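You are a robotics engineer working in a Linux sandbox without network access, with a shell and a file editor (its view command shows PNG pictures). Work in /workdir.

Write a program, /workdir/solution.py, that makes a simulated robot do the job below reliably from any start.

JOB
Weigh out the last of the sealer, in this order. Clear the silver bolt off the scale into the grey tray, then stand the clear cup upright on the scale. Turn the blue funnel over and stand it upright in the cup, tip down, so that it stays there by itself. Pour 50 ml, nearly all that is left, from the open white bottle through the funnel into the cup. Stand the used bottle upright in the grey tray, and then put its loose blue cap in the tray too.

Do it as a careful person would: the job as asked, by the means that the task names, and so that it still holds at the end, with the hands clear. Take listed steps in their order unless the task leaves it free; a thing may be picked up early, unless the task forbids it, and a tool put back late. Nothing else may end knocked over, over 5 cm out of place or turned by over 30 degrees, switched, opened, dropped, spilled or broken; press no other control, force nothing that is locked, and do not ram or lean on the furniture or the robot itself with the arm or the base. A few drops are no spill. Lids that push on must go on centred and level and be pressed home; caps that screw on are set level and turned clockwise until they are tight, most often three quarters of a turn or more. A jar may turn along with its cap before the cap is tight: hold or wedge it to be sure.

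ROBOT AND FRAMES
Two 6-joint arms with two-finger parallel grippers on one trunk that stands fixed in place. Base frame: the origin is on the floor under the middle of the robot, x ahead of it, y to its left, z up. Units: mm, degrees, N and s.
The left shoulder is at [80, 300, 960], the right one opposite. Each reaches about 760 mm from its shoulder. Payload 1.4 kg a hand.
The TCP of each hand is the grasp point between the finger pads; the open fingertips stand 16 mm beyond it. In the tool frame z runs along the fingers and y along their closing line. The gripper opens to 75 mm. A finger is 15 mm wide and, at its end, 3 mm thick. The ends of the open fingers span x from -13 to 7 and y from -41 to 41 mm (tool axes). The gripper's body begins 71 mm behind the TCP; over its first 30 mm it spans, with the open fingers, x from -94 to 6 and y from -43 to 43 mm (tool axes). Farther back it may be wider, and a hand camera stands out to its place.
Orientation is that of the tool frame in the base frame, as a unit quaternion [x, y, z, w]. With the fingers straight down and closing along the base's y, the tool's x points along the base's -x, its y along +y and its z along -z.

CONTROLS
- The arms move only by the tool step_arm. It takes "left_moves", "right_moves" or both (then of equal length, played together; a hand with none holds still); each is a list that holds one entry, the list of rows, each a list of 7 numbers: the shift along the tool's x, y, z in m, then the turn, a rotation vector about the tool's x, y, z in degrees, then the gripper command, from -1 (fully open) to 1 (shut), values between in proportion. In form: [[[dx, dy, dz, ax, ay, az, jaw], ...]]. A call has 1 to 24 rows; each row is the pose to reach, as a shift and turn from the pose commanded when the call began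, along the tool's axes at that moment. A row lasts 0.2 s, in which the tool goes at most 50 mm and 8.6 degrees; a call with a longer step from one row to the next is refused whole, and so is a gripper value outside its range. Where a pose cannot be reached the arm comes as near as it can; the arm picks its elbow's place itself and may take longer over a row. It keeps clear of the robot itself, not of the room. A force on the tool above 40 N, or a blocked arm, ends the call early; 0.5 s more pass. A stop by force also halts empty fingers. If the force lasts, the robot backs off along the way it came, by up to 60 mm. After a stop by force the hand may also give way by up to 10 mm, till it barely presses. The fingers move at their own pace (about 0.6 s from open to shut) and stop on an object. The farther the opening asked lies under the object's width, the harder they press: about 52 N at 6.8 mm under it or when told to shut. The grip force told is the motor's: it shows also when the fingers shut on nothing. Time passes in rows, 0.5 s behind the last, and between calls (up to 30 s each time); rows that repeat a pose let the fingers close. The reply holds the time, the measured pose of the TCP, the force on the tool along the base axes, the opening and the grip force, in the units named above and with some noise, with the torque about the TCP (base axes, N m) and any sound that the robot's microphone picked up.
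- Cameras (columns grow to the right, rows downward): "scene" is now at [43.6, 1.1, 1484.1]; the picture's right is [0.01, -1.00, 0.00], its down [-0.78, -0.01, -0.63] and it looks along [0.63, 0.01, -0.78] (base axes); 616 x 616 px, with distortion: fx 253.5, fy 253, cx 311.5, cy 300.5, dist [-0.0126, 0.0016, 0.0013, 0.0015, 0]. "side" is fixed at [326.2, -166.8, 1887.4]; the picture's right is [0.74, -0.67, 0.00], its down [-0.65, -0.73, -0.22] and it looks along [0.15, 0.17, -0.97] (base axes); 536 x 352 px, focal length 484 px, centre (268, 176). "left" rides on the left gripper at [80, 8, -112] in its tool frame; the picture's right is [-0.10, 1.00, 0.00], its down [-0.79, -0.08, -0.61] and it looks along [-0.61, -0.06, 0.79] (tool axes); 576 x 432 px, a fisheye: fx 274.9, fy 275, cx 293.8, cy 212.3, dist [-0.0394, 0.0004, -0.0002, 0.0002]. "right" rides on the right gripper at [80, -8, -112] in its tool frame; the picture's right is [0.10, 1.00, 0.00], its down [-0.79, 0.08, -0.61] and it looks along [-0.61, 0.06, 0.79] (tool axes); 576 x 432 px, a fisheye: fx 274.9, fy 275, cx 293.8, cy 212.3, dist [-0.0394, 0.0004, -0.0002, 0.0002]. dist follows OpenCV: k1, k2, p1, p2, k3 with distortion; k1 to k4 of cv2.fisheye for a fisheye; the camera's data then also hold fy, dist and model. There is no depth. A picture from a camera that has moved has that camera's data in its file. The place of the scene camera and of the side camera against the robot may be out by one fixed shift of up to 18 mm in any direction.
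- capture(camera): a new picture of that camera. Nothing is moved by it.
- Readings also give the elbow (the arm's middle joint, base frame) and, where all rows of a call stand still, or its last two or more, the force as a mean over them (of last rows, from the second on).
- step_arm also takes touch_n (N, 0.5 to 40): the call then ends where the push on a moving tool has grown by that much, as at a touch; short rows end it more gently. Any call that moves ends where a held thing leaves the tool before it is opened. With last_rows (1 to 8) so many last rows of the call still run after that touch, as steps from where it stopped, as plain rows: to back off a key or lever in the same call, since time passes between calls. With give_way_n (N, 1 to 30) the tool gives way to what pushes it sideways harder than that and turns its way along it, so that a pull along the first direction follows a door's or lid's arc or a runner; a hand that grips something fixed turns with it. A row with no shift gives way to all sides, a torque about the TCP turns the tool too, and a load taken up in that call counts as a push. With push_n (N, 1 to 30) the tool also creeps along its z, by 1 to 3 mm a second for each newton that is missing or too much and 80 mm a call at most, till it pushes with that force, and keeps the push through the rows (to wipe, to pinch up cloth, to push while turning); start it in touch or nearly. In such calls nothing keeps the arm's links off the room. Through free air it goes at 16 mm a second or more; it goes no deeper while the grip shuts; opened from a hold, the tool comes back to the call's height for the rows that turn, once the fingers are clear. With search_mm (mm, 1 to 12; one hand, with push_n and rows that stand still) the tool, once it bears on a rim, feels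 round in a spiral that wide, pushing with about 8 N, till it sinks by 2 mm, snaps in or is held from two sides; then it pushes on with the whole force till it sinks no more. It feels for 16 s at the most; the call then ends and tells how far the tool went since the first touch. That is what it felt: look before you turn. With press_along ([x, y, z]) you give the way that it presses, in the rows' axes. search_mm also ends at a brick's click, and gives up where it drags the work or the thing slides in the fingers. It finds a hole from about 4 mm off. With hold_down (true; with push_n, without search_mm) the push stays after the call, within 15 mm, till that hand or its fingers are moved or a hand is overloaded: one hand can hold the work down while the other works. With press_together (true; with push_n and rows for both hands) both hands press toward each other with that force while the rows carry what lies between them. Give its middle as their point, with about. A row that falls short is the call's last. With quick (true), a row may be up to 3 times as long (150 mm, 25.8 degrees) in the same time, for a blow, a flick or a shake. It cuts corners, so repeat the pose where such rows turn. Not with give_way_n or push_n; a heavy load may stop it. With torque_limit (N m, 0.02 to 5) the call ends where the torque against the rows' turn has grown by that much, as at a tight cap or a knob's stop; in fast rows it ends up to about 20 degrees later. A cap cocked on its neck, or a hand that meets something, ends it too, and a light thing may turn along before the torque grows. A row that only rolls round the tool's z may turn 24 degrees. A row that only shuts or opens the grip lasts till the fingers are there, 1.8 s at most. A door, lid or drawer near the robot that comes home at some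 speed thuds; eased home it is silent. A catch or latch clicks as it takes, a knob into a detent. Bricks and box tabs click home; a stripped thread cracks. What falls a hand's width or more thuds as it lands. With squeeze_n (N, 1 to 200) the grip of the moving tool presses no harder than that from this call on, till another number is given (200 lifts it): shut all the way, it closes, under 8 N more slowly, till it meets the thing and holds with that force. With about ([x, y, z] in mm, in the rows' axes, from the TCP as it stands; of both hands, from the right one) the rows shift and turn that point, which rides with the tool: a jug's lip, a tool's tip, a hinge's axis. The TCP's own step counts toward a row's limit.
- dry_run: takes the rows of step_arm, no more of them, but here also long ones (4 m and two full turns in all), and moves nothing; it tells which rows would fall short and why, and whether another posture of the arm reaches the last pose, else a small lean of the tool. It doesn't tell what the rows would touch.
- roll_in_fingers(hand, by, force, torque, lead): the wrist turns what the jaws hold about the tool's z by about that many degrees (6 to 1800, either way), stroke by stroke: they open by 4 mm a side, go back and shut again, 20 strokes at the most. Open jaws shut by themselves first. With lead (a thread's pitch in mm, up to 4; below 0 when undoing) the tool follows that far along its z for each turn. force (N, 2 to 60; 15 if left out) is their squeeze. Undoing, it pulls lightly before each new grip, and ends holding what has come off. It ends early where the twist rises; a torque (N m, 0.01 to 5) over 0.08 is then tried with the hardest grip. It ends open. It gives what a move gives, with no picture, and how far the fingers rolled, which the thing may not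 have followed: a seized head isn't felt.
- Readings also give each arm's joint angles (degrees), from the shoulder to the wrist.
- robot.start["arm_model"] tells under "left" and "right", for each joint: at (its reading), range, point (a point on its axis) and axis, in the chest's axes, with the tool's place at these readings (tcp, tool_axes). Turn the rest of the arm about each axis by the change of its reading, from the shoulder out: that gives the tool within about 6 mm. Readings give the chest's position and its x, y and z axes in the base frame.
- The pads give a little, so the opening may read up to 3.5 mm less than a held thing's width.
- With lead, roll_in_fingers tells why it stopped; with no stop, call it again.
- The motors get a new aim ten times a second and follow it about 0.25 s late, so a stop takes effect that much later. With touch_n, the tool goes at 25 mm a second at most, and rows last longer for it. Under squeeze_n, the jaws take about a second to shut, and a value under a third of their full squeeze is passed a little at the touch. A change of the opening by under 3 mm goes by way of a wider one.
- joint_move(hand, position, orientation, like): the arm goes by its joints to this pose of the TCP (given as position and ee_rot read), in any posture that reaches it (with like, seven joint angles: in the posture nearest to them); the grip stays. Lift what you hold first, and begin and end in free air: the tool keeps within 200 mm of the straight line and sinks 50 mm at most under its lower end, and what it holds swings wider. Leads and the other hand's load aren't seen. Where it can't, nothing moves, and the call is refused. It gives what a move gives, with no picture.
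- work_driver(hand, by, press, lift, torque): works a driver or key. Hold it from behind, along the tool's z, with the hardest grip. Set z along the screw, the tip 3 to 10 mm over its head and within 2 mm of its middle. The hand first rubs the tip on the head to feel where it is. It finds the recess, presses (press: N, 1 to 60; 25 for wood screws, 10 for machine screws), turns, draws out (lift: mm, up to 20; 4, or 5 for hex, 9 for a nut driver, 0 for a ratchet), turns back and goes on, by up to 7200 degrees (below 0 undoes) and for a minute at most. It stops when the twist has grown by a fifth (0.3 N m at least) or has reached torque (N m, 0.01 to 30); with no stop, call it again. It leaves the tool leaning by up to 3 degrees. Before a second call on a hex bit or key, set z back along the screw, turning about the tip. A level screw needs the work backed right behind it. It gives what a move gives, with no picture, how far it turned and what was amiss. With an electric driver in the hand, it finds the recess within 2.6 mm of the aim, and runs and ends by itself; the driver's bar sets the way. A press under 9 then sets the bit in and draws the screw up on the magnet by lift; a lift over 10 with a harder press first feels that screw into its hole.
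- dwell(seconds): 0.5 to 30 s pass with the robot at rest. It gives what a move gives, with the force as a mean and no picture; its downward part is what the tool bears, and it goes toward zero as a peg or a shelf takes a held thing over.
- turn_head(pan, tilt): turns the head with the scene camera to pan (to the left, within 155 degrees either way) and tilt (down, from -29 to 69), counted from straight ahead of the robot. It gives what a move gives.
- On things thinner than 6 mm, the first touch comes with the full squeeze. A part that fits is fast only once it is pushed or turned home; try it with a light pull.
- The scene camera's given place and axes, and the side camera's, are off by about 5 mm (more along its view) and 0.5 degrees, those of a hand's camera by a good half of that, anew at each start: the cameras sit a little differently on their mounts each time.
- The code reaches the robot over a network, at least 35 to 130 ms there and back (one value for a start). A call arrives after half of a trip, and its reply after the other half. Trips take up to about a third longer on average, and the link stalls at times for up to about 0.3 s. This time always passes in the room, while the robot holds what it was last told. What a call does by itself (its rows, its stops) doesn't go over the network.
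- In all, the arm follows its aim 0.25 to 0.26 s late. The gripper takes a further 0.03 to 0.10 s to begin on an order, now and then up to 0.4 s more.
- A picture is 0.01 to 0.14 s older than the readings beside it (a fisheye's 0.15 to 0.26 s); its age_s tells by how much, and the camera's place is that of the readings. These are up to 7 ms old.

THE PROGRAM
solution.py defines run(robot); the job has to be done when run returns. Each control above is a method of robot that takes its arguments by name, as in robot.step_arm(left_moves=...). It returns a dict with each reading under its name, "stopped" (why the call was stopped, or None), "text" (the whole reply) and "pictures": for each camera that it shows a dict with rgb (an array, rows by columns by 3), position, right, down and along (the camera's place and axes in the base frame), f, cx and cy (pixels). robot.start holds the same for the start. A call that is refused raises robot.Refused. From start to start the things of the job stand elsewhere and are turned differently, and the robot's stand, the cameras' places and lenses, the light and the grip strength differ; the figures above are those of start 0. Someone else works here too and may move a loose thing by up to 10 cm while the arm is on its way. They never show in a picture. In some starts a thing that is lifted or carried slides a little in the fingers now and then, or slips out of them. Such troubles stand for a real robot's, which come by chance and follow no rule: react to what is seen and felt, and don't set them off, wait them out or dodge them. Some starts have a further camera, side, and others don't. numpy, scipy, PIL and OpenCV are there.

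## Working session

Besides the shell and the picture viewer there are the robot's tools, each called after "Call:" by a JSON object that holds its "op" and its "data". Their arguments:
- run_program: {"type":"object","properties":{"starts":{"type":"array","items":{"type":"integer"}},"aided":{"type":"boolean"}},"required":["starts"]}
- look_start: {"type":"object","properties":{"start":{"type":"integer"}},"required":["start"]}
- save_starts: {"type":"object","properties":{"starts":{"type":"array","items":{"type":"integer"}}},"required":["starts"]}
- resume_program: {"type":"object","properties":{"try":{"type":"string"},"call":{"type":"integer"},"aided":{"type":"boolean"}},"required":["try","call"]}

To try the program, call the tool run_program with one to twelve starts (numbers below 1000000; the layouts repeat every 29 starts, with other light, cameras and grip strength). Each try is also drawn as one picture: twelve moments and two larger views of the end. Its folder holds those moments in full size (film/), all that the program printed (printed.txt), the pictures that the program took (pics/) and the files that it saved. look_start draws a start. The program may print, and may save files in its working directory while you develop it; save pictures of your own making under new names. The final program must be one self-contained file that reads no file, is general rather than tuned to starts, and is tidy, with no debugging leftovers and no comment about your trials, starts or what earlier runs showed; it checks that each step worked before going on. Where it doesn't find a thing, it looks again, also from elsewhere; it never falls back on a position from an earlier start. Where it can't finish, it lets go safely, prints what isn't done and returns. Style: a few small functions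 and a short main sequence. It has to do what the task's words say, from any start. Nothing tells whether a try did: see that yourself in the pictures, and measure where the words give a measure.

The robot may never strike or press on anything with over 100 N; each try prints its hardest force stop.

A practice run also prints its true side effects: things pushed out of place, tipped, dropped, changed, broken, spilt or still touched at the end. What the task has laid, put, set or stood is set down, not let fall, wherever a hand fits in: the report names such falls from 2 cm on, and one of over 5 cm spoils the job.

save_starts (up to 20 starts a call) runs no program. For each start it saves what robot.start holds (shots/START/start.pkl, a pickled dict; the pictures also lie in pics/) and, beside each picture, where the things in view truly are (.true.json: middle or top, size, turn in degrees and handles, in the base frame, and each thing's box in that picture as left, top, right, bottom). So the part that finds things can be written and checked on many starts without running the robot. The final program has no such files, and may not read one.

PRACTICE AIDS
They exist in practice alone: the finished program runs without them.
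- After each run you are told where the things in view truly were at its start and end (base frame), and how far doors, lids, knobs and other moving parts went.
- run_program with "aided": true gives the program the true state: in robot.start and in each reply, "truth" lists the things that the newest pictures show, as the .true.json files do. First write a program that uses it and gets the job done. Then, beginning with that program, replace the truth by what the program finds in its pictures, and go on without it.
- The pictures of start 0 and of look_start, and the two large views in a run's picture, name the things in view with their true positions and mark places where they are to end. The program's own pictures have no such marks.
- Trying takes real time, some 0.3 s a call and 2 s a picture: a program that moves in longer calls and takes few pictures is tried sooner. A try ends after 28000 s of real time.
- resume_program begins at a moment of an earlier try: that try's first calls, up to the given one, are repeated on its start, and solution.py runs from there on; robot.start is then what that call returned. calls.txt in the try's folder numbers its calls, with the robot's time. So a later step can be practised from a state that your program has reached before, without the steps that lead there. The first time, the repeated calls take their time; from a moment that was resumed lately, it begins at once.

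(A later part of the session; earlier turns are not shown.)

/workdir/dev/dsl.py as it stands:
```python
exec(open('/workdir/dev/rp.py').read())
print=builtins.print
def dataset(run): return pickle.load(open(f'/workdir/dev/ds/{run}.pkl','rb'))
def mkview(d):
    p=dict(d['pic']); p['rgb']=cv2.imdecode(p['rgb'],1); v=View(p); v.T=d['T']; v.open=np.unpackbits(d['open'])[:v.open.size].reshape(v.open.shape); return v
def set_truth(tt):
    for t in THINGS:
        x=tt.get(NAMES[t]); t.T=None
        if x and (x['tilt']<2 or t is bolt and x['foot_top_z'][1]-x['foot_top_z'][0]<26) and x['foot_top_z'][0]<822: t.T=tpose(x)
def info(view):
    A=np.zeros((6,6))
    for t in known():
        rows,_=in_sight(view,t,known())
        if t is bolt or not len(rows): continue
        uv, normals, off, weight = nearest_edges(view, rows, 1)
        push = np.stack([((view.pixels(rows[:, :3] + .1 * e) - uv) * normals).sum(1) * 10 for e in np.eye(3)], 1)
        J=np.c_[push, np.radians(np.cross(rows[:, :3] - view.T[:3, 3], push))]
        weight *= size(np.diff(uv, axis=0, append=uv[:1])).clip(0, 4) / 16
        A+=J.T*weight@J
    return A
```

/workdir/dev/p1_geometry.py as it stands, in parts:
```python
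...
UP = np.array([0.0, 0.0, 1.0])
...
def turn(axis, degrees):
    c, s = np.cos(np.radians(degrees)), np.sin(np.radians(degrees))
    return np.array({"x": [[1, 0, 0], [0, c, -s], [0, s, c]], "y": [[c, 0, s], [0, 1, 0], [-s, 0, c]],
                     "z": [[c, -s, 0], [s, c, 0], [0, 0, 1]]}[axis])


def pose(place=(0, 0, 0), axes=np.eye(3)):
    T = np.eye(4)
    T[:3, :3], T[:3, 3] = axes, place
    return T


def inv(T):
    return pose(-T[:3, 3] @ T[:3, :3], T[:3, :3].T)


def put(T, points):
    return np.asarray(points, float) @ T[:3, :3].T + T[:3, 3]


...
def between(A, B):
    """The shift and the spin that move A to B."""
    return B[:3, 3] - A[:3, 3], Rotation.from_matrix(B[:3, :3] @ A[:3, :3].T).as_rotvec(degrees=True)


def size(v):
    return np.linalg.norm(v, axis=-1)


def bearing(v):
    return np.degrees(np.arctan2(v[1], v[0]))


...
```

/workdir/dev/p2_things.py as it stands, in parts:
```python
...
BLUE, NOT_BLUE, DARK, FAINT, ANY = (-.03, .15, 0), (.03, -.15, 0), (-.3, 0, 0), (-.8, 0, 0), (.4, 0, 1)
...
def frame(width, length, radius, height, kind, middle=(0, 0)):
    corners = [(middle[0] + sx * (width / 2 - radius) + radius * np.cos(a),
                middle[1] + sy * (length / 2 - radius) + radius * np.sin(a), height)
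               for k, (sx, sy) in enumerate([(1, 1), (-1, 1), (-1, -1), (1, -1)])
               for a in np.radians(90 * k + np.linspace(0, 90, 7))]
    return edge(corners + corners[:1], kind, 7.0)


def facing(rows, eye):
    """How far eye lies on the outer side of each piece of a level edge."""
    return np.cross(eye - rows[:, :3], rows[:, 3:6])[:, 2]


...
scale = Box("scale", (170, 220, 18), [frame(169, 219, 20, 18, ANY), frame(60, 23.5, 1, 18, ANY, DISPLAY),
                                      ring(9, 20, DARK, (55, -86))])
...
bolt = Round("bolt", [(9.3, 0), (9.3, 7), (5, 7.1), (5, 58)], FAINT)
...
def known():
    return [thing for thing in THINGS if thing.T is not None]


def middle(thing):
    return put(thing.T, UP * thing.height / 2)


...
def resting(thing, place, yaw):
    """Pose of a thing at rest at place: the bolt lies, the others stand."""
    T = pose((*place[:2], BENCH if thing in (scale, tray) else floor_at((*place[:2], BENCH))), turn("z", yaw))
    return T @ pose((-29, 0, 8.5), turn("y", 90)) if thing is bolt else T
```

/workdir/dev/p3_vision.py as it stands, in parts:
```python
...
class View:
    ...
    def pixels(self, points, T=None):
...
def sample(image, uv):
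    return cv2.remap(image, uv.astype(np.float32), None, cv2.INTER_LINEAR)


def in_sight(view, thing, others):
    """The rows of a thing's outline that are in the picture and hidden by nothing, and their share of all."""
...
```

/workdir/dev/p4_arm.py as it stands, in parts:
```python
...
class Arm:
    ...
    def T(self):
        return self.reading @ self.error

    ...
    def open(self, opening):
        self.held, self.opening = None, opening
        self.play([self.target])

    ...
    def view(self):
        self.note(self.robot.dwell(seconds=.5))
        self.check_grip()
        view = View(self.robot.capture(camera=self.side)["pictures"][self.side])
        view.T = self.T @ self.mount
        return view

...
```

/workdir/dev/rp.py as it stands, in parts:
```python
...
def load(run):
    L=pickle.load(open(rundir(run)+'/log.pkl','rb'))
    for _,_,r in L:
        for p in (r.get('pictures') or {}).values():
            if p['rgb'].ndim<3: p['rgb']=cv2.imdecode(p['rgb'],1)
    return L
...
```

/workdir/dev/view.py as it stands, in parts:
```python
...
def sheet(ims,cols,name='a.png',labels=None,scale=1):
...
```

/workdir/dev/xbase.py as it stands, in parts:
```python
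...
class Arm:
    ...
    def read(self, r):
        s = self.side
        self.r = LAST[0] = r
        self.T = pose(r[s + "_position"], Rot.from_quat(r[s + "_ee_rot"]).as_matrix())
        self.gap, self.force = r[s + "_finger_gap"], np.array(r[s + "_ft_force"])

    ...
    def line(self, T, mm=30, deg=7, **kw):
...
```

Call:
{"op": "run_program", "data": {"starts": [33,34,35,37,38,39,40,41,42,43,44,45], "aided": true}}

```text
start 33: the program ran to its end; ended at 46 s after 34 calls; force stops 0; side effects: none; picture: runs/010_start33/film.png
truly, at the start (base frame, mm): bolt middle [609.0, 46.0, 827.0], turned -117.0 degrees; scrap tray middle [507.0, -240.0, 822.0], turned -60.0 degrees; mixing cup middle [360.0, 230.0, 835.0], turned -90.0 degrees; kitchen scale pan top [538.0, 100.0, 818.0], turned -90.0 degrees; funnel middle [500.0, 290.0, 862.0], turned -90.0 degrees; laminate sealer bottle middle [321.0, -101.0, 884.0], turned 59.0 degrees; lid middle [360.0, 20.0, 808.0], turned -90.0 degrees; kitchen scale middle [520.0, 100.0, 809.0], turned -90.0 degrees; kitchen scale tare button middle [434.0, 45.0, 819.0], slid to -0.0 (shut 0.0, open 2.0); toggle clamp lever middle [679.0, -247.0, 917.0], turned to -0.0 degrees (shut 0.0, open 62.0); thick router burr middle [600.0, 515.0, 833.0], turned -90.0 degrees; burr stand middle [600.0, 530.0, 815.0], turned -90.0 degrees; slim router burr middle [600.0, 545.0, 833.0], turned -90.0 degrees; medium router burr middle [600.0, 575.0, 833.0], turned -90.0 degrees; spindle tool middle [740.0, 191.0, 867.0], turned 0.0 degrees; carbon offcut middle [765.0, -429.0, 911.0], turned -90.0 degrees
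truly, at the end (base frame, mm): bolt middle [609.0, 46.0, 827.0], turned -117.0 degrees; scrap tray middle [507.0, -240.0, 822.0], turned -60.0 degrees; mixing cup middle [360.0, 230.0, 835.0], turned -90.0 degrees; kitchen scale pan top [538.0, 100.0, 818.0], turned -90.0 degrees; funnel middle [500.0, 290.0, 862.0], turned -90.0 degrees; laminate sealer bottle middle [321.0, -101.0, 884.0], turned 59.0 degrees; lid middle [360.0, 20.0, 808.0], turned -90.0 degrees; toggle clamp lever middle [679.0, -247.0, 917.0], turned to -0.0 degrees (shut 0.0, open 62.0); kitchen scale middle [520.0, 100.0, 809.0], turned -90.0 degrees; kitchen scale tare button middle [434.0, 45.0, 819.0], slid to -0.0 (shut 0.0, open 2.0); thick router burr middle [600.0, 515.0, 833.0], turned -90.0 degrees; slim router burr middle [600.0, 545.0, 833.0], turned -90.0 degrees; burr stand middle [600.0, 530.0, 815.0], turned -90.0 degrees; medium router burr middle [600.0, 575.0, 833.0], turned -90.0 degrees
truly, parts that move: kitchen scale tare button slides from 0 (shut) to 2 (open) mm: -0 at the start, -0 to -0 on the way, -0 at the end; toggle clamp lever turns from 0 (shut) to 62 (open) degrees: -0 at the start, -0 to -0 on the way, -0 at the end; toggle clamp arm turns from -1 (shut) to 100 (open) degrees: 0 at the start, 0 to 0 on the way, 0 at the end
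[34] end cpu 2

start 34: the program ran to its end; ended at 46 s after 34 calls; force stops 0; side effects: none; picture: runs/010_start34/film.png
truly, at the start (base frame, mm): bolt middle [571.0, 42.0, 827.0], turned -131.0 degrees; scrap tray middle [574.0, -325.0, 822.0], turned -137.0 degrees; mixing cup middle [410.0, 180.0, 835.0], turned -90.0 degrees; kitchen scale pan top [588.0, 50.0, 818.0], turned -90.0 degrees; funnel middle [550.0, 240.0, 862.0], turned -90.0 degrees; laminate sealer bottle middle [381.0, -127.0, 884.0], turned 118.0 degrees; lid middle [410.0, -30.0, 808.0], turned -90.0 degrees; kitchen scale middle [570.0, 50.0, 809.0], turned -90.0 degrees; kitchen scale tare button middle [484.0, -5.0, 819.0], slid to -0.0 (shut 0.0, open 2.0); burr stand middle [650.0, 480.0, 815.0], turned -90.0 degrees; toggle clamp lever middle [729.0, -297.0, 917.0], turned to -0.0 degrees (shut 0.0, open 62.0); medium router burr middle [650.0, 525.0, 833.0], turned -90.0 degrees; spindle tool middle [790.0, 141.0, 867.0], turned 0.0 degrees
truly, at the end (base frame, mm): bolt middle [571.0, 42.0, 827.0], turned -131.0 degrees; scrap tray middle [574.0, -325.0, 822.0], turned -137.0 degrees; mixing cup middle [410.0, 180.0, 835.0], turned -90.0 degrees; kitchen scale pan top [588.0, 50.0, 818.0], turned -90.0 degrees; funnel middle [550.0, 240.0, 862.0], turned -90.0 degrees; laminate sealer bottle middle [381.0, -127.0, 884.0], turned 118.0 degrees; lid middle [410.0, -30.0, 808.0], turned -90.0 degrees; thick router burr middle [650.0, 465.0, 833.0], turned -90.0 degrees; toggle clamp lever middle [729.0, -297.0, 917.0], turned to -0.0 degrees (shut 0.0, open 62.0); slim router burr middle [650.0, 495.0, 833.0], turned -90.0 degrees; burr stand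 middle [650.0, 480.0, 815.0], turned -90.0 degrees; medium router burr middle [650.0, 525.0, 833.0], turned -90.0 degrees
truly, parts that move: kitchen scale tare button slides from 0 (shut) to 2 (open) mm: -0 at the start, -0 to -0 on the way, -0 at the end; toggle clamp lever turns from 0 (shut) to 62 (open) degrees: -0 at the start, -0 to -0 on the way, -0 at the end
[34] end cpu 2

start 35: the program ran to its end; ended at 45 s after 34 calls; force stops 0; side effects: none; picture: runs/010_start35/film.png
truly, at the start (base frame, mm): bolt middle [559.0, 34.0, 827.0], turned -136.0 degrees; scrap tray middle [629.0, -295.0, 822.0], turned -82.0 degrees; mixing cup middle [410.0, 180.0, 835.0], turned -90.0 degrees; kitchen scale pan top [588.0, 50.0, 818.0], turned -90.0 degrees; funnel middle [550.0, 240.0, 862.0], turned -90.0 degrees; laminate sealer bottle middle [399.0, -225.0, 884.0], turned -59.0 degrees; lid middle [410.0, -30.0, 808.0], turned -90.0 degrees; toggle clamp lever middle [729.0, -297.0, 917.0], turned to -0.0 degrees (shut 0.0, open 62.0); kitchen scale tare button middle [484.0, -5.0, 819.0], slid to -0.0 (shut 0.0, open 2.0); thick router burr middle [650.0, 465.0, 833.0], turned -90.0 degrees; kitchen scale middle [570.0, 50.0, 809.0], turned -90.0 degrees; burr stand middle [650.0, 480.0, 815.0], turned -90.0 degrees; medium router burr middle [650.0, 525.0, 833.0], turned -90.0 degrees; toggle clamp arm middle [868.0, -297.0, 916.0], turned to 0.0 degrees (shut -1.0, open 100.0); carbon offcut middle [815.0, -479.0, 911.0], turned -90.0 degrees; black router burr middle [790.0, -19.0, 850.0], turned 0.0 degrees
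truly, at the end (base frame, mm): bolt middle [559.0, 34.0, 827.0], turned -136.0 degrees; scrap tray middle [629.0, -295.0, 822.0], turned -82.0 degrees; mixing cup middle [410.0, 180.0, 835.0], turned -90.0 degrees; kitchen scale pan top [588.0, 50.0, 818.0], turned -90.0 degrees; funnel middle [550.0, 240.0, 862.0], turned -90.0 degrees; laminate sealer bottle middle [399.0, -225.0, 884.0], turned -59.0 degrees; lid middle [410.0, -30.0, 808.0], turned -90.0 degrees; thick router burr middle [650.0, 465.0, 833.0], turned -90.0 degrees; toggle clamp lever middle [729.0, -297.0, 917.0], turned to -0.0 degrees (shut 0.0, open 62.0); slim router burr middle [650.0, 495.0, 833.0], turned -90.0 degrees; burr stand middle [650.0, 480.0, 815.0], turned -90.0 degrees; medium router burr middle [650.0, 525.0, 833.0], turned -90.0 degrees; kitchen scale tare button middle [484.0, -5.0, 819.0], slid to -0.0 (shut 0.0, open 2.0); kitchen scale middle [570.0, 50.0, 809.0], turned -90.0 degrees
truly, parts that move: toggle clamp lever turns from 0 (shut) to 62 (open) degrees: -0 at the start, -0 to -0 on the way, -0 at the end; kitchen scale tare button slides from 0 (shut) to 2 (open) mm: -0 at the start, -0 to -0 on the way, -0 at the end; toggle clamp arm turns from -1 (shut) to 100 (open) degrees: 0 at the start, 0 to 0 on the way, 0 at the end
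[34] end cpu 2

start 37: the program ran to its end; ended at 45 s after 34 calls; force stops 0; side effects: none; picture: runs/010_start37/film.png
truly, at the start (base frame, mm): bolt middle [604.0, 54.0, 827.0], turned -170.0 degrees; scrap tray middle [599.0, -242.0, 822.0], turned 13.0 degrees; mixing cup middle [410.0, 180.0, 835.0], turned -90.0 degrees; kitchen scale pan top [588.0, 50.0, 818.0], turned -90.0 degrees; funnel middle [550.0, 240.0, 862.0], turned -90.0 degrees; laminate sealer bottle middle [405.0, -145.0, 884.0], turned 171.0 degrees; lid middle [410.0, -30.0, 808.0], turned -90.0 degrees; kitchen scale middle [570.0, 50.0, 809.0], turned -90.0 degrees; kitchen scale tare button middle [484.0, -5.0, 819.0], slid to -0.0 (shut 0.0, open 2.0); burr stand middle [650.0, 480.0, 815.0], turned -90.0 degrees; toggle clamp lever middle [729.0, -297.0, 917.0], turned to -0.0 degrees (shut 0.0, open 62.0); medium router burr middle [650.0, 525.0, 833.0], turned -90.0 degrees; spindle tool middle [790.0, 141.0, 867.0], turned 0.0 degrees
truly, at the end (base frame, mm): bolt middle [604.0, 54.0, 827.0], turned -170.0 degrees; scrap tray middle [599.0, -242.0, 822.0], turned 13.0 degrees; mixing cup middle [410.0, 180.0, 835.0], turned -90.0 degrees; kitchen scale pan top [588.0, 50.0, 818.0], turned -90.0 degrees; funnel middle [550.0, 240.0, 862.0], turned -90.0 degrees; laminate sealer bottle middle [405.0, -145.0, 884.0], turned 171.0 degrees; lid middle [410.0, -30.0, 808.0], turned -90.0 degrees; thick router burr middle [650.0, 465.0, 833.0], turned -90.0 degrees; toggle clamp lever middle [729.0, -297.0, 917.0], turned to -0.0 degrees (shut 0.0, open 62.0); slim router burr middle [650.0, 495.0, 833.0], turned -90.0 degrees; burr stand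 middle [650.0, 480.0, 815.0], turned -90.0 degrees; medium router burr middle [650.0, 525.0, 833.0], turned -90.0 degrees
truly, parts that move: kitchen scale tare button slides from 0 (shut) to 2 (open) mm: -0 at the start, -0 to -0 on the way, -0 at the end; toggle clamp lever turns from 0 (shut) to 62 (open) degrees: -0 at the start, -0 to -0 on the way, -0 at the end; toggle clamp arm turns from -1 (shut) to 100 (open) degrees: 0 at the start, 0 to 0 on the way, 0 at the end
[34] end cpu 2

start 38: the program ran to its end; ended at 40 s after 28 calls; force stops 0; side effects: none; picture: runs/010_start38/film.png
truly, at the start (base frame, mm): bolt middle [633.0, 158.0, 827.0], turned -157.0 degrees; scrap tray middle [611.0, -277.0, 822.0], turned 94.0 degrees; mixing cup middle [410.0, 230.0, 835.0], turned -90.0 degrees; kitchen scale pan top [588.0, 100.0, 818.0], turned -90.0 degrees; funnel middle [550.0, 290.0, 862.0], turned -90.0 degrees; laminate sealer bottle middle [460.0, -193.0, 884.0], turned 6.0 degrees; lid middle [410.0, 20.0, 808.0], turned -90.0 degrees; kitchen scale tare button middle [484.0, 45.0, 819.0], slid to -0.0 (shut 0.0, open 2.0); kitchen scale middle [570.0, 100.0, 809.0], turned -90.0 degrees; toggle clamp lever middle [729.0, -247.0, 917.0], turned to -0.0 degrees (shut 0.0, open 62.0); thick router burr middle [650.0, 515.0, 833.0], turned -90.0 degrees; burr stand middle [650.0, 530.0, 815.0], turned -90.0 degrees; slim router burr middle [650.0, 545.0, 833.0], turned -90.0 degrees; medium router burr middle [650.0, 575.0, 833.0], turned -90.0 degrees
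truly, at the end (base frame, mm): bolt middle [633.0, 158.0, 827.0], turned -157.0 degrees; scrap tray middle [611.0, -277.0, 822.0], turned 94.0 degrees; mixing cup middle [410.0, 230.0, 835.0], turned -90.0 degrees; kitchen scale pan top [588.0, 100.0, 818.0], turned -90.0 degrees; funnel middle [550.0, 290.0, 862.0], turned -90.0 degrees; laminate sealer bottle middle [460.0, -193.0, 884.0], turned 6.0 degrees; lid middle [410.0, 20.0, 808.0], turned -90.0 degrees; kitchen scale tare button middle [484.0, 45.0, 819.0], slid to -0.0 (shut 0.0, open 2.0); kitchen scale middle [570.0, 100.0, 809.0], turned -90.0 degrees; thick router burr middle [650.0, 515.0, 833.0], turned -90.0 degrees; toggle clamp lever middle [729.0, -247.0, 917.0], turned to -0.0 degrees (shut 0.0, open 62.0)
truly, parts that move: kitchen scale tare button slides from 0 (shut) to 2 (open) mm: -0 at the start, -0 to -0 on the way, -0 at the end; toggle clamp lever turns from 0 (shut) to 62 (open) degrees: -0 at the start, -0 to -0 on the way, -0 at the end
[8] no room or no reach for the right hand to move the bolt
[28] end cpu 2

start 39: the program ran to its end; ended at 45 s after 34 calls; force stops 0; side effects: none; picture: runs/010_start39/film.png
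truly, at the start (base frame, mm): bolt middle [538.0, 38.0, 827.0], turned -15.0 degrees; scrap tray middle [601.0, -188.0, 822.0], turned -178.0 degrees; mixing cup middle [410.0, 180.0, 835.0], turned -90.0 degrees; kitchen scale pan top [588.0, 50.0, 818.0], turned -90.0 degrees; funnel middle [550.0, 240.0, 862.0], turned -90.0 degrees; laminate sealer bottle middle [449.0, -168.0, 884.0], turned 5.0 degrees; lid middle [410.0, -30.0, 808.0], turned -90.0 degrees; thick router burr middle [650.0, 465.0, 833.0], turned -90.0 degrees; kitchen scale tare button middle [484.0, -5.0, 819.0], slid to -0.0 (shut 0.0, open 2.0); kitchen scale middle [570.0, 50.0, 809.0], turned -90.0 degrees; burr stand middle [650.0, 480.0, 815.0], turned -90.0 degrees; toggle clamp lever middle [729.0, -297.0, 917.0], turned to -0.0 degrees (shut 0.0, open 62.0); medium router burr middle [650.0, 525.0, 833.0], turned -90.0 degrees; spindle tool middle [790.0, 141.0, 867.0], turned 0.0 degrees
truly, at the end (base frame, mm): bolt middle [538.0, 38.0, 827.0], turned -15.0 degrees; scrap tray middle [601.0, -188.0, 822.0], turned -178.0 degrees; mixing cup middle [410.0, 180.0, 835.0], turned -90.0 degrees; kitchen scale pan top [588.0, 50.0, 818.0], turned -90.0 degrees; funnel middle [550.0, 240.0, 862.0], turned -90.0 degrees; laminate sealer bottle middle [449.0, -168.0, 884.0], turned 5.0 degrees; lid middle [410.0, -30.0, 808.0], turned -90.0 degrees; thick router burr middle [650.0, 465.0, 833.0], turned -90.0 degrees; toggle clamp lever middle [729.0, -297.0, 917.0], turned to -0.0 degrees (shut 0.0, open 62.0); slim router burr middle [650.0, 495.0, 833.0], turned -90.0 degrees; burr stand middle [650.0, 480.0, 815.0], turned -90.0 degrees; medium router burr middle [650.0,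 525.0, 833.0], turned -90.0 degrees; kitchen scale tare button middle [484.0, -5.0, 819.0], slid to -0.0 (shut 0.0, open 2.0)
truly, parts that move: kitchen scale tare button slides from 0 (shut) to 2 (open) mm: -0 at the start, -0 to -0 on the way, -0 at the end; toggle clamp lever turns from 0 (shut) to 62 (open) degrees: -0 at the start, -0 to -0 on the way, -0 at the end
[34] end cpu 2

start 40: the program ran to its end; ended at 46 s after 34 calls; force stops 0; side effects: none; picture: runs/010_start40/film.png
truly, at the start (base frame, mm): bolt middle [523.0, -54.0, 827.0], turned -36.0 degrees; scrap tray middle [628.0, -330.0, 822.0], turned 96.0 degrees; mixing cup middle [410.0, 130.0, 835.0], turned -90.0 degrees; kitchen scale pan top [588.0, 0.0, 818.0], turned -90.0 degrees; funnel middle [550.0, 190.0, 862.0], turned -90.0 degrees; laminate sealer bottle middle [455.0, -174.0, 884.0], turned -92.0 degrees; lid middle [410.0, -80.0, 808.0], turned -90.0 degrees; kitchen scale tare button middle [484.0, -55.0, 819.0], slid to -0.0 (shut 0.0, open 2.0); burr stand middle [650.0, 430.0, 815.0], turned -90.0 degrees; slim router burr middle [650.0, 445.0, 833.0], turned -90.0 degrees; toggle clamp lever middle [729.0, -347.0, 917.0], turned to -0.0 degrees (shut 0.0, open 62.0); kitchen scale middle [570.0, 0.0, 809.0], turned -90.0 degrees; spindle tool middle [790.0, 91.0, 867.0], turned 0.0 degrees
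truly, at the end (base frame, mm): bolt middle [523.0, -54.0, 827.0], turned -36.0 degrees; scrap tray middle [628.0, -330.0, 822.0], turned 96.0 degrees; mixing cup middle [410.0, 130.0, 835.0], turned -90.0 degrees; kitchen scale pan top [588.0, 0.0, 818.0], turned -90.0 degrees; funnel middle [550.0, 190.0, 862.0], turned -90.0 degrees; laminate sealer bottle middle [455.0, -174.0, 884.0], turned -92.0 degrees; lid middle [410.0, -80.0, 808.0], turned -90.0 degrees; thick router burr middle [650.0, 415.0, 833.0], turned -90.0 degrees; slim router burr middle [650.0, 445.0, 833.0], turned -90.0 degrees; kitchen scale tare button middle [484.0, -55.0, 819.0], slid to -0.0 (shut 0.0, open 2.0); burr stand middle [650.0, 430.0, 815.0], turned -90.0 degrees; medium router burr middle [650.0, 475.0, 833.0], turned -90.0 degrees; toggle clamp lever middle [729.0, -347.0, 917.0], turned to -0.0 degrees (shut 0.0, open 62.0)
truly, parts that move: kitchen scale tare button slides from 0 (shut) to 2 (open) mm: -0 at the start, -0 to -0 on the way, -0 at the end; toggle clamp lever turns from 0 (shut) to 62 (open) degrees: -0 at the start, -0 to -0 on the way, -0 at the end
[34] end cpu 3

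start 41: the program ran to its end; ended at 46 s after 34 calls; force stops 0; side effects: none; picture: runs/010_start41/film.png
truly, at the start (base frame, mm): bolt middle [567.0, 18.0, 827.0], turned 157.0 degrees; scrap tray middle [652.0, -230.0, 822.0], turned -95.0 degrees; mixing cup middle [460.0, 180.0, 835.0], turned -90.0 degrees; kitchen scale pan top [638.0, 50.0, 818.0], turned -90.0 degrees; funnel middle [600.0, 240.0, 862.0], turned -90.0 degrees; laminate sealer bottle middle [466.0, -177.0, 884.0], turned -22.0 degrees; lid middle [460.0, -30.0, 808.0], turned -90.0 degrees; kitchen scale tare button middle [534.0, -5.0, 819.0], slid to -0.0 (shut 0.0, open 2.0); kitchen scale middle [620.0, 50.0, 809.0], turned -90.0 degrees; thick router burr middle [700.0, 465.0, 833.0], turned -90.0 degrees; burr stand middle [700.0, 480.0, 815.0], turned -90.0 degrees; slim router burr middle [700.0, 495.0, 833.0], turned -90.0 degrees; medium router burr middle [700.0, 525.0, 833.0], turned -90.0 degrees; toggle clamp lever middle [779.0, -297.0, 917.0], turned to -0.0 degrees (shut 0.0, open 62.0)
truly, at the end (base frame, mm): bolt middle [567.0, 18.0, 827.0], turned 157.0 degrees; scrap tray middle [652.0, -230.0, 822.0], turned -95.0 degrees; mixing cup middle [460.0, 180.0, 835.0], turned -90.0 degrees; kitchen scale pan top [638.0, 50.0, 818.0], turned -90.0 degrees; funnel middle [600.0, 240.0, 862.0], turned -90.0 degrees; laminate sealer bottle middle [466.0, -177.0, 884.0], turned -22.0 degrees; lid middle [460.0, -30.0, 808.0], turned -90.0 degrees
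truly, parts that move: kitchen scale tare button slides from 0 (shut) to 2 (open) mm: -0 at the start, -0 to -0 on the way, -0 at the end; toggle clamp lever turns from 0 (shut) to 62 (open) degrees: -0 at the start, -0 to -0 on the way, -0 at the end
[34] end cpu 2

start 42: the program ran to its end; ended at 44 s after 34 calls; force stops 0; side effects: none; picture: runs/010_start42/film.png
truly, at the start (base frame, mm): bolt middle [583.0, 60.0, 827.0], turned -50.0 degrees; scrap tray middle [591.0, -228.0, 822.0], turned 93.0 degrees; mixing cup middle [410.0, 230.0, 835.0], turned -90.0 degrees; kitchen scale pan top [588.0, 100.0, 818.0], turned -90.0 degrees; funnel middle [550.0, 290.0, 862.0], turned -90.0 degrees; laminate sealer bottle middle [367.0, -123.0, 884.0], turned 74.0 degrees; lid middle [410.0, 20.0, 808.0], turned -90.0 degrees; kitchen scale tare button middle [484.0, 45.0, 819.0], slid to -0.0 (shut 0.0, open 2.0); toggle clamp lever middle [729.0, -247.0, 917.0], turned to -0.0 degrees (shut 0.0, open 62.0); kitchen scale middle [570.0, 100.0, 809.0], turned -90.0 degrees; thick router burr middle [650.0, 515.0, 833.0], turned -90.0 degrees; burr stand middle [650.0, 530.0, 815.0], turned -90.0 degrees; slim router burr middle [650.0, 545.0, 833.0], turned -90.0 degrees; medium router burr middle [650.0, 575.0, 833.0], turned -90.0 degrees; carbon offcut middle [815.0, -429.0, 911.0], turned -90.0 degrees
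truly, at the end (base frame, mm): bolt middle [583.0, 60.0, 827.0], turned -50.0 degrees; scrap tray middle [591.0, -228.0, 822.0], turned 93.0 degrees; mixing cup middle [410.0, 230.0, 835.0], turned -90.0 degrees; kitchen scale pan top [588.0, 100.0, 818.0], turned -90.0 degrees; funnel middle [550.0, 290.0, 862.0], turned -90.0 degrees; laminate sealer bottle middle [367.0, -123.0, 884.0], turned 74.0 degrees; lid middle [410.0, 20.0, 808.0], turned -90.0 degrees; kitchen scale tare button middle [484.0, 45.0, 819.0], slid to -0.0 (shut 0.0, open 2.0); kitchen scale middle [570.0, 100.0, 809.0], turned -90.0 degrees; toggle clamp lever middle [729.0, -247.0, 917.0], turned to -0.0 degrees (shut 0.0, open 62.0); thick router burr middle [650.0, 515.0, 833.0], turned -90.0 degrees
truly, parts that move: kitchen scale tare button slides from 0 (shut) to 2 (open) mm: -0 at the start, -0 to -0 on the way, -0 at the end; toggle clamp lever turns from 0 (shut) to 62 (open) degrees: -0 at the start, -0 to -0 on the way, -0 at the end; toggle clamp arm turns from -1 (shut) to 100 (open) degrees: 0 at the start, 0 to 0 on the way, 0 at the end
[34] end cpu 2

start 43: the program ran to its end; ended at 43 s after 34 calls; force stops 0; side effects: none; picture: runs/010_start43/film.png
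truly, at the start (base frame, mm): bolt middle [485.0, 100.0, 827.0], turned -166.0 degrees; scrap tray middle [576.0, -101.0, 822.0], turned 90.0 degrees; mixing cup middle [360.0, 230.0, 835.0], turned -90.0 degrees; kitchen scale pan top [538.0, 100.0, 818.0], turned -90.0 degrees; funnel middle [500.0, 290.0, 862.0], turned -90.0 degrees; laminate sealer bottle middle [345.0, -91.0, 884.0], turned 134.0 degrees; lid middle [360.0, 20.0, 808.0], turned -90.0 degrees; kitchen scale middle [520.0, 100.0, 809.0], turned -90.0 degrees; kitchen scale tare button middle [434.0, 45.0, 819.0], slid to -0.0 (shut 0.0, open 2.0); toggle clamp lever middle [679.0, -247.0, 917.0], turned to -0.0 degrees (shut 0.0, open 62.0); thick router burr middle [600.0, 515.0, 833.0], turned -90.0 degrees; burr stand middle [600.0, 530.0, 815.0], turned -90.0 degrees; slim router burr middle [600.0, 545.0, 833.0], turned -90.0 degrees; medium router burr middle [600.0, 575.0, 833.0], turned -90.0 degrees; spindle tool middle [740.0, 191.0, 867.0], turned 0.0 degrees; carbon offcut middle [765.0, -429.0, 911.0], turned -90.0 degrees
truly, at the end (base frame, mm): bolt middle [485.0, 100.0, 827.0], turned -166.0 degrees; scrap tray middle [576.0, -101.0, 822.0], turned 90.0 degrees; mixing cup middle [360.0, 230.0, 835.0], turned -90.0 degrees; kitchen scale pan top [538.0, 100.0, 818.0], turned -90.0 degrees; funnel middle [500.0, 290.0, 862.0], turned -90.0 degrees; laminate sealer bottle middle [345.0, -91.0, 884.0], turned 134.0 degrees; lid middle [360.0, 20.0, 808.0], turned -90.0 degrees; toggle clamp lever middle [679.0, -247.0, 917.0], turned to -0.0 degrees (shut 0.0, open 62.0); kitchen scale middle [520.0, 100.0, 809.0], turned -90.0 degrees; kitchen scale tare button middle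 [434.0, 45.0, 819.0], slid to -0.0 (shut 0.0, open 2.0); thick router burr middle [600.0, 515.0, 833.0], turned -90.0 degrees; slim router burr middle [600.0, 545.0, 833.0], turned -90.0 degrees; burr stand middle [600.0, 530.0, 815.0], turned -90.0 degrees; medium router burr middle [600.0, 575.0, 833.0], turned -90.0 degrees
truly, parts that move: kitchen scale tare button slides from 0 (shut) to 2 (open) mm: -0 at the start, -0 to -0 on the way, -0 at the end; toggle clamp lever turns from 0 (shut) to 62 (open) degrees: -0 at the start, -0 to -0 on the way, -0 at the end; toggle clamp arm turns from -1 (shut) to 100 (open) degrees: 0 at the start, 0 to 0 on the way, 0 at the end
[34] end cpu 2

start 44: the program ran to its end; ended at 44 s after 34 calls; force stops 0; side effects: none; picture: runs/010_start44/film.png
truly, at the start (base frame, mm): bolt middle [516.0, 18.0, 827.0], turned 46.0 degrees; scrap tray middle [576.0, -317.0, 822.0], turned -69.0 degrees; mixing cup middle [360.0, 180.0, 835.0], turned -90.0 degrees; kitchen scale pan top [538.0, 50.0, 818.0], turned -90.0 degrees; funnel middle [500.0, 240.0, 862.0], turned -90.0 degrees; laminate sealer bottle middle [426.0, -253.0, 884.0], turned 3.0 degrees; lid middle [360.0, -30.0, 808.0], turned -90.0 degrees; thick router burr middle [600.0, 465.0, 833.0], turned -90.0 degrees; burr stand middle [600.0, 480.0, 815.0], turned -90.0 degrees; slim router burr middle [600.0, 495.0, 833.0], turned -90.0 degrees; kitchen scale middle [520.0, 50.0, 809.0], turned -90.0 degrees; medium router burr middle [600.0, 525.0, 833.0], turned -90.0 degrees; kitchen scale tare button middle [434.0, -5.0, 819.0], slid to -0.0 (shut 0.0, open 2.0); spindle tool middle [740.0, 141.0, 867.0], turned 0.0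 degrees; toggle clamp lever middle [679.0, -297.0, 917.0], turned to -0.0 degrees (shut 0.0, open 62.0)
truly, at the end (base frame, mm): bolt middle [516.0, 18.0, 827.0], turned 46.0 degrees; scrap tray middle [576.0, -317.0, 822.0], turned -69.0 degrees; mixing cup middle [360.0, 180.0, 835.0], turned -90.0 degrees; kitchen scale pan top [538.0, 50.0, 818.0], turned -90.0 degrees; funnel middle [500.0, 240.0, 862.0], turned -90.0 degrees; laminate sealer bottle middle [426.0, -253.0, 884.0], turned 3.0 degrees; lid middle [360.0, -30.0, 808.0], turned -90.0 degrees; thick router burr middle [600.0, 465.0, 833.0], turned -90.0 degrees; toggle clamp lever middle [679.0, -297.0, 917.0], turned to -0.0 degrees (shut 0.0, open 62.0); slim router burr middle [600.0, 495.0, 833.0], turned -90.0 degrees; burr stand middle [600.0, 480.0, 815.0], turned -90.0 degrees; medium router burr middle [600.0, 525.0, 833.0], turned -90.0 degrees; kitchen scale middle [520.0, 50.0, 809.0], turned -90.0 degrees; kitchen scale tare button middle [434.0, -5.0, 819.0], slid to -0.0 (shut 0.0, open 2.0)
truly, parts that move: kitchen scale tare button slides from 0 (shut) to 2 (open) mm: -0 at the start, -0 to -0 on the way, -0 at the end; toggle clamp lever turns from 0 (shut) to 62 (open) degrees: -0 at the start, -0 to -0 on the way, -0 at the end; toggle clamp arm turns from -1 (shut) to 100 (open) degrees: 0 at the start, 0 to 0 on the way, 0 at the end
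[34] end cpu 2

start 45: the program ran to its end; ended at 49 s after 34 calls; force stops 0; side effects: none; picture: runs/010_start45/film.png
truly, at the start (base frame, mm): bolt middle [537.0, 142.0, 827.0], turned 155.0 degrees; scrap tray middle [556.0, -255.0, 822.0], turned -93.0 degrees; mixing cup middle [410.0, 230.0, 835.0], turned -90.0 degrees; kitchen scale pan top [588.0, 100.0, 818.0], turned -90.0 degrees; funnel middle [550.0, 290.0, 862.0], turned -90.0 degrees; laminate sealer bottle middle [439.0, -78.0, 884.0], turned -43.0 degrees; lid middle [410.0, 20.0, 808.0], turned -90.0 degrees; kitchen scale tare button middle [484.0, 45.0, 819.0], slid to -0.0 (shut 0.0, open 2.0); toggle clamp lever middle [729.0, -247.0, 917.0], turned to -0.0 degrees (shut 0.0, open 62.0); kitchen scale middle [570.0, 100.0, 809.0], turned -90.0 degrees; thick router burr middle [650.0, 515.0, 833.0], turned -90.0 degrees; burr stand middle [650.0, 530.0, 815.0], turned -90.0 degrees; slim router burr middle [650.0, 545.0, 833.0], turned -90.0 degrees; medium router burr middle [650.0, 575.0, 833.0], turned -90.0 degrees; carbon offcut middle [815.0, -429.0, 911.0], turned -90.0 degrees
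truly, at the end (base frame, mm): bolt middle [537.0, 142.0, 827.0], turned 155.0 degrees; scrap tray middle [556.0, -255.0, 822.0], turned -93.0 degrees; mixing cup middle [410.0, 230.0, 835.0], turned -90.0 degrees; kitchen scale pan top [588.0, 100.0, 818.0], turned -90.0 degrees; funnel middle [550.0, 290.0, 862.0], turned -90.0 degrees; laminate sealer bottle middle [439.0, -78.0, 884.0], turned -43.0 degrees; lid middle [410.0, 20.0, 808.0], turned -90.0 degrees; kitchen scale tare button middle [484.0, 45.0, 819.0], slid to -0.0 (shut 0.0, open 2.0); kitchen scale middle [570.0, 100.0, 809.0], turned -90.0 degrees; toggle clamp lever middle [729.0, -247.0, 917.0], turned to -0.0 degrees (shut 0.0, open 62.0); thick router burr middle [650.0, 515.0, 833.0], turned -90.0 degrees
truly, parts that move: kitchen scale tare button slides from 0 (shut) to 2 (open) mm: -0 at the start, -0 to -0 on the way, -0 at the end; toggle clamp lever turns from 0 (shut) to 62 (open) degrees: -0 at the start, -0 to -0 on the way, -0 at the end
[34] end cpu 4
```

```bash
cd /workdir/dev; export OMP_NUM_THREADS=1; (timeout 560 python3 mkds.py 10.33 10.34 10.35 10.37 10.38 10.39 > o1 2>&1 & timeout 560 python3 mkds.py 10.40 10.41 10.42 10.43 10.44 10.45 > o2 2>&1; wait); cat o1 o2; cat > b1.py <<'E'
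exec(open('dsl.py').read())
RUNS=[os.path.basename(f)[:-4] for f in sorted(glob.glob('ds/*.pkl'))]
ims=[];lab=[];keep=[]
for run in RUNS:
    U=[]
    for d in dataset(run):
        set_truth(d['truth'])
        if bolt.T is None or d['cam']=='scene' or d['fit']<.55 or d['rows']<120 or any(size(between(d['T'],u['T']))@(1,3)<30 for u in U): continue
        v=mkview(d)
        if in_sight(v,bolt,known())[1]<.8 or size(v.T[:3,3]-middle(bolt))>480: continue
        U.append(d); keep.append(d)
        y,x=np.mgrid[25:-25:-.5,-48:48:.5]; P=pose(middle(bolt),turn('z',bearing(bolt.T[:3,2])))
        ims.append(sample(v.lens['rgb'],v.pixels(put(P,np.dstack([x,y,0*x]))))); lab.append('%.0f'%size(v.T[:3,3]-middle(bolt)))
print(len(ims)); pickle.dump(keep,open('boltviews.pkl','wb'))
k=np.linspace(0,len(ims)-1,80).astype(int)
sheet([ims[i] for i in k],8,labels=[f'{i} {lab[i]}' for i in k])
E
python3 b1.py
```

```text
10.33 11 [67.  67.2 69.7 73.4]
10.34 11 [59.9 60.9 61.1 65.4]
10.35 11 [59.5 59.7 60.7 64.4]
10.37 11 [57.5 62.6 63.9 66. ]
10.38 9 [64.8 64.8 72.1 72.3]
10.39 11 [59.7 61.5 62.8 66.2]
10.40 11 [54.8 57.9 59.7 66.2]
10.41 11 [62.3 62.3 63.8 64.6]
10.42 11 [64.2 66.4 66.6 69.2]
10.43 11 [62.2 64.1 64.7 69. ]
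10.44 11 [63.2 63.4 64.9 72.5]
10.45 11 [62.6 66.5 67.9 71.4]
147
```

View /workdir/dev/a.png

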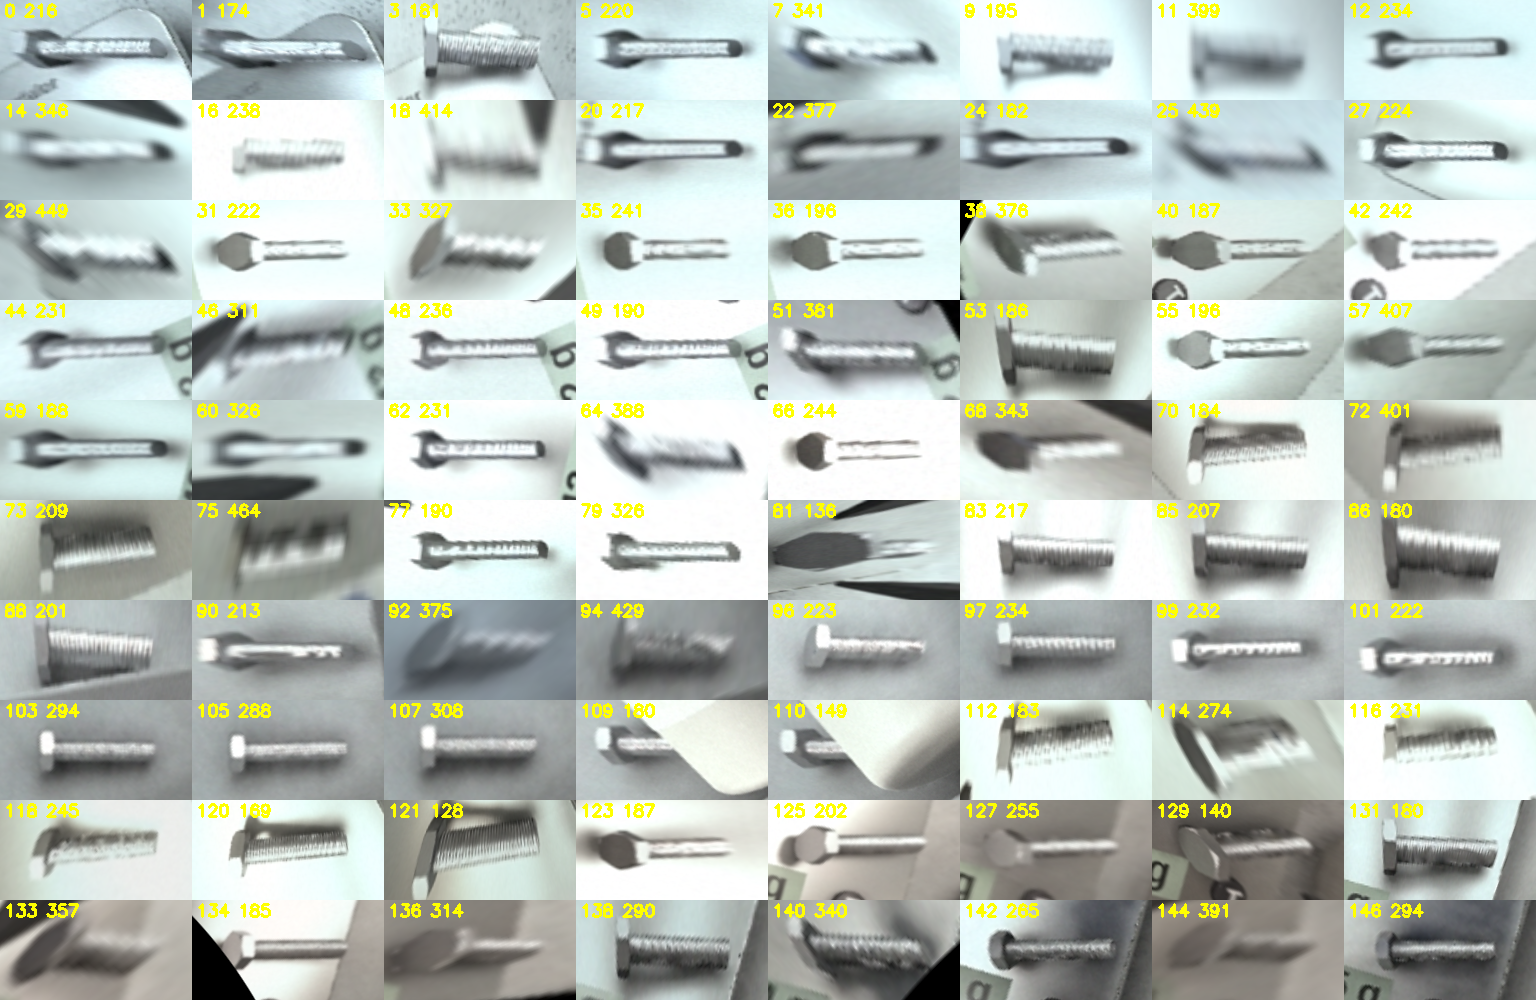

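```bash
cd /workdir/dev; cat > b2.py <<'E'
exec(open('dsl.py').read())
P=dict(k=3.,c=.6,s1=.7,s2=1.8,s3=1.3,m0=3,m1=3.5,st=2.5,show=0,th=7)
for a in sys.argv[1:]: k,v=a.split('='); P[k]=float(v)
def busy(view):
    tone=np.log(view.tones[...,0]+60)*200
    detail=cv2.GaussianBlur(abs(cv2.GaussianBlur(tone,(0,0),P['s1'])-cv2.GaussianBlur(tone,(0,0),P['s2'])),(0,0),P['s3'])
    level=P['k']*np.percentile(detail[view.open>0],35)+P['c']
    b=(detail**2-level**2)/(detail**2+level**2)*view.open
    for thing in known():
        if thing in (scale,tray):
            for z in (0,thing.height):
                rows=frame(*2*thing.half,20 if thing is scale else 8,z,ANY)
                eye=put(inv(thing.T),view.T[:3,3]); uv=view.pixels(put(thing.T,rows[:,:3])).round().astype(np.int32)
                for p,q,f in zip(uv,np.roll(uv,1,0),facing(rows,eye)):
                    if z or f>0: cv2.line(b,p,q,0,int(P['th']))
            if thing is scale:
                for rows in scale.marks[1:]:
                    h=cv2.convexHull(view.pixels(put(thing.T,rows[:,:3])).round().astype(np.int32)); cv2.fillConvexPoly(b,h,0); cv2.polylines(b,[h],True,0,int(P['th']))
        elif thing is not bolt:
            h=cv2.convexHull(view.pixels(put(thing.T,np.vstack([thing.skin,*(m[:,:3] for m in thing.marks)]))).round().astype(np.int32))
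            if (put(inv(view.T)@thing.T,thing.skin)[:,2]>0).all(): cv2.fillConvexPoly(b,h,0); cv2.polylines(b,[h],True,0,int(P['th']))
    return b.astype(np.float32)
def probes(view,T):
    mid=put(T,UP*29); ray=view.T[:3,3]-mid; m=P['m0']+P['m1']*size(ray)/view.lens['f']; ray/=size(ray)
    a=T[:3,2]; s=np.cross(ray,a); sin=size(s); s/=sin; s*=np.sign(s[2]+1e-9); e=np.cross(s,ray); e*=np.sign(e@a); cos=abs(ray@a)
    inside=[[mid+a*(z+dz)+s*w for dz in (-6,0,6) for w in (-3.5,0,3.5)] for z in (-20,0,20)]
    def out(z,d,r): return mid+a*z+d*(r+m)-UP*15*max(-d[2],0)**.5*P['st']/2.5
    ring=[[out(z,sg*s,r) for z,r in zip(np.linspace(-26,28,9),[9.3,9,8,6,5,5,5,5,5])] for sg in (1,-1)]
    ring+=[[out(29*sg,sg*e,r*cos)+s*w for w in np.linspace(-7,7,9)] for sg,r in ((1,5),(-1,9.3))]
    return np.array(inside+ring)
def score(view,T,shifts):
    p=probes(view,T); f=sample(view.busy,view.pixels(p.reshape(-1,3)+shifts[:,None])).reshape(-1,7,9).mean(2)*(1,1,1,-1,-1,-1,-1)
    return (f[:,:3].mean(1)+f[:,3:].mean(1)+f[:,:3].min(1)+f[:,3:].min(1))/4
def grid(r,s): g=np.arange(-r,r+.1,s); return np.array(list(product(g,g,[0])))
def at(T,sh): return resting(bolt,put(T,UP*29)+sh,bearing(T[:3,2]))
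def refine(v,T):
    sh=grid(5,1); m=put(T,UP*29); o=[]
    for dy in range(-12,13,3):
      for flip in (0,180):
        W=resting(bolt,m,bearing(T[:3,2])+dy+flip); f=score(v,W,sh); o.append((f.max(),at(W,sh[f.argmax()])))
    return max(o,key=lambda x:x[0])
R=[];ims=[]
for n,d in enumerate(pickle.load(open('boltviews.pkl','rb'))):
    if n%2 and not P.get('all'): continue
    set_truth(d['truth']); v=mkview(d); v.busy=busy(v); m=middle(bolt); sh=grid(24,4); C=[]
    for p in grid(100,50):
        for yaw in range(0,180,15):
            T=resting(bolt,m+p,yaw); f=score(v,T,sh)-9*(size(p+sh)<25); C.append((f.max(),at(T,sh[f.argmax()])))
    ff,Tf=refine(v,max(C,key=lambda x:x[0])[1]); ft,Tt=refine(v,bolt.T)
    e=(put(Tt,UP*29)-m)@bolt.T[:3,:3]; dy=(bearing(Tt[:3,2])-bearing(bolt.T[:3,2])+90)%360-90
    R.append((n,size(v.T[:3,3]-m),ft*100,ff*100,e[2],e[1],(dy+90)%180-90,dy>90))
    if ft-ff<.25:
        im=v.lens['rgb'].copy(); B=np.dstack([(v.busy*127+128).astype(np.uint8)]*3).copy()
        for T,c in ((Tt,(0,255,0)),(Tf,(255,0,0))):
            for u in v.pixels(probes(v,T).reshape(-1,3)): cv2.circle(im,u.round().astype(int),1,c,-1)
        ims+=[(ft-ff,im,B,n)]
R=np.array(R); print(P)
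for lo,hi in ((0,260),(260,500)):
    r=R[(R[:,1]>=lo)&(R[:,1]<hi)]
    print(len(r),'true',np.percentile(r[:,2],[0,5,15,50]),'false',np.percentile(r[:,3],[50,85,95,100]),'wrong',(r[:,2]<r[:,3]).sum(),'err',np.percentile(abs(r[:,4:7]),[50,90,100],axis=0).T.ravel(),'flip',r[:,7].mean().round(2))
if P['show']:
    ims=sorted(ims,key=lambda x:x[0])[:6]; sheet([x for i in ims for x in i[1:3]],4,labels=['%d %.2f'%(i[3],i[0]) for i in ims for _ in (0,1)],scale=.75)
E
export OMP_NUM_THREADS=1; time (python3 b2.py show=1 & python3 b2.py k=2 c=.5; wait)
```

```text
{'k': 2.0, 'c': 0.5, 's1': 0.7, 's2': 1.8, 's3': 1.3, 'm0': 3, 'm1': 3.5, 'st': 2.5, 'show': 0, 'th': 7}
42 true [ 9.1 35.2 50.4 71.5] false [38.7 48.4 58.  65.2] wrong 2 err [ 2.6  5.3  5.8  1.4  4.   5.2  6.  12.  12. ] flip 0.17
32 true [24.  26.  52.7 62.2] false [43.  61.5 65.6 73.1] wrong 2 err [ 3.5  5.7  6.8  1.9  4.7  6.9  9.  12.  12. ] flip 0.16
{'k': 3.0, 'c': 0.6, 's1': 0.7, 's2': 1.8, 's3': 1.3, 'm0': 3, 'm1': 3.5, 'st': 2.5, 'show': 1.0, 'th': 7}
42 true [10.2 36.  50.3 70.5] false [38.6 51.  56.7 73.3] wrong 3 err [ 2.3  5.3  6.7  1.4  4.2  6.3  6.  12.  12. ] flip 0.17
32 true [21.9 28.2 52.1 61.5] false [41.1 60.7 65.9 78.5] wrong 2 err [ 3.   5.7  7.1  1.8  5.4  6.9  9.  12.  12. ] flip 0.19
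real	0m50.879s
user	1m36.184s
sys	0m0.844s
```

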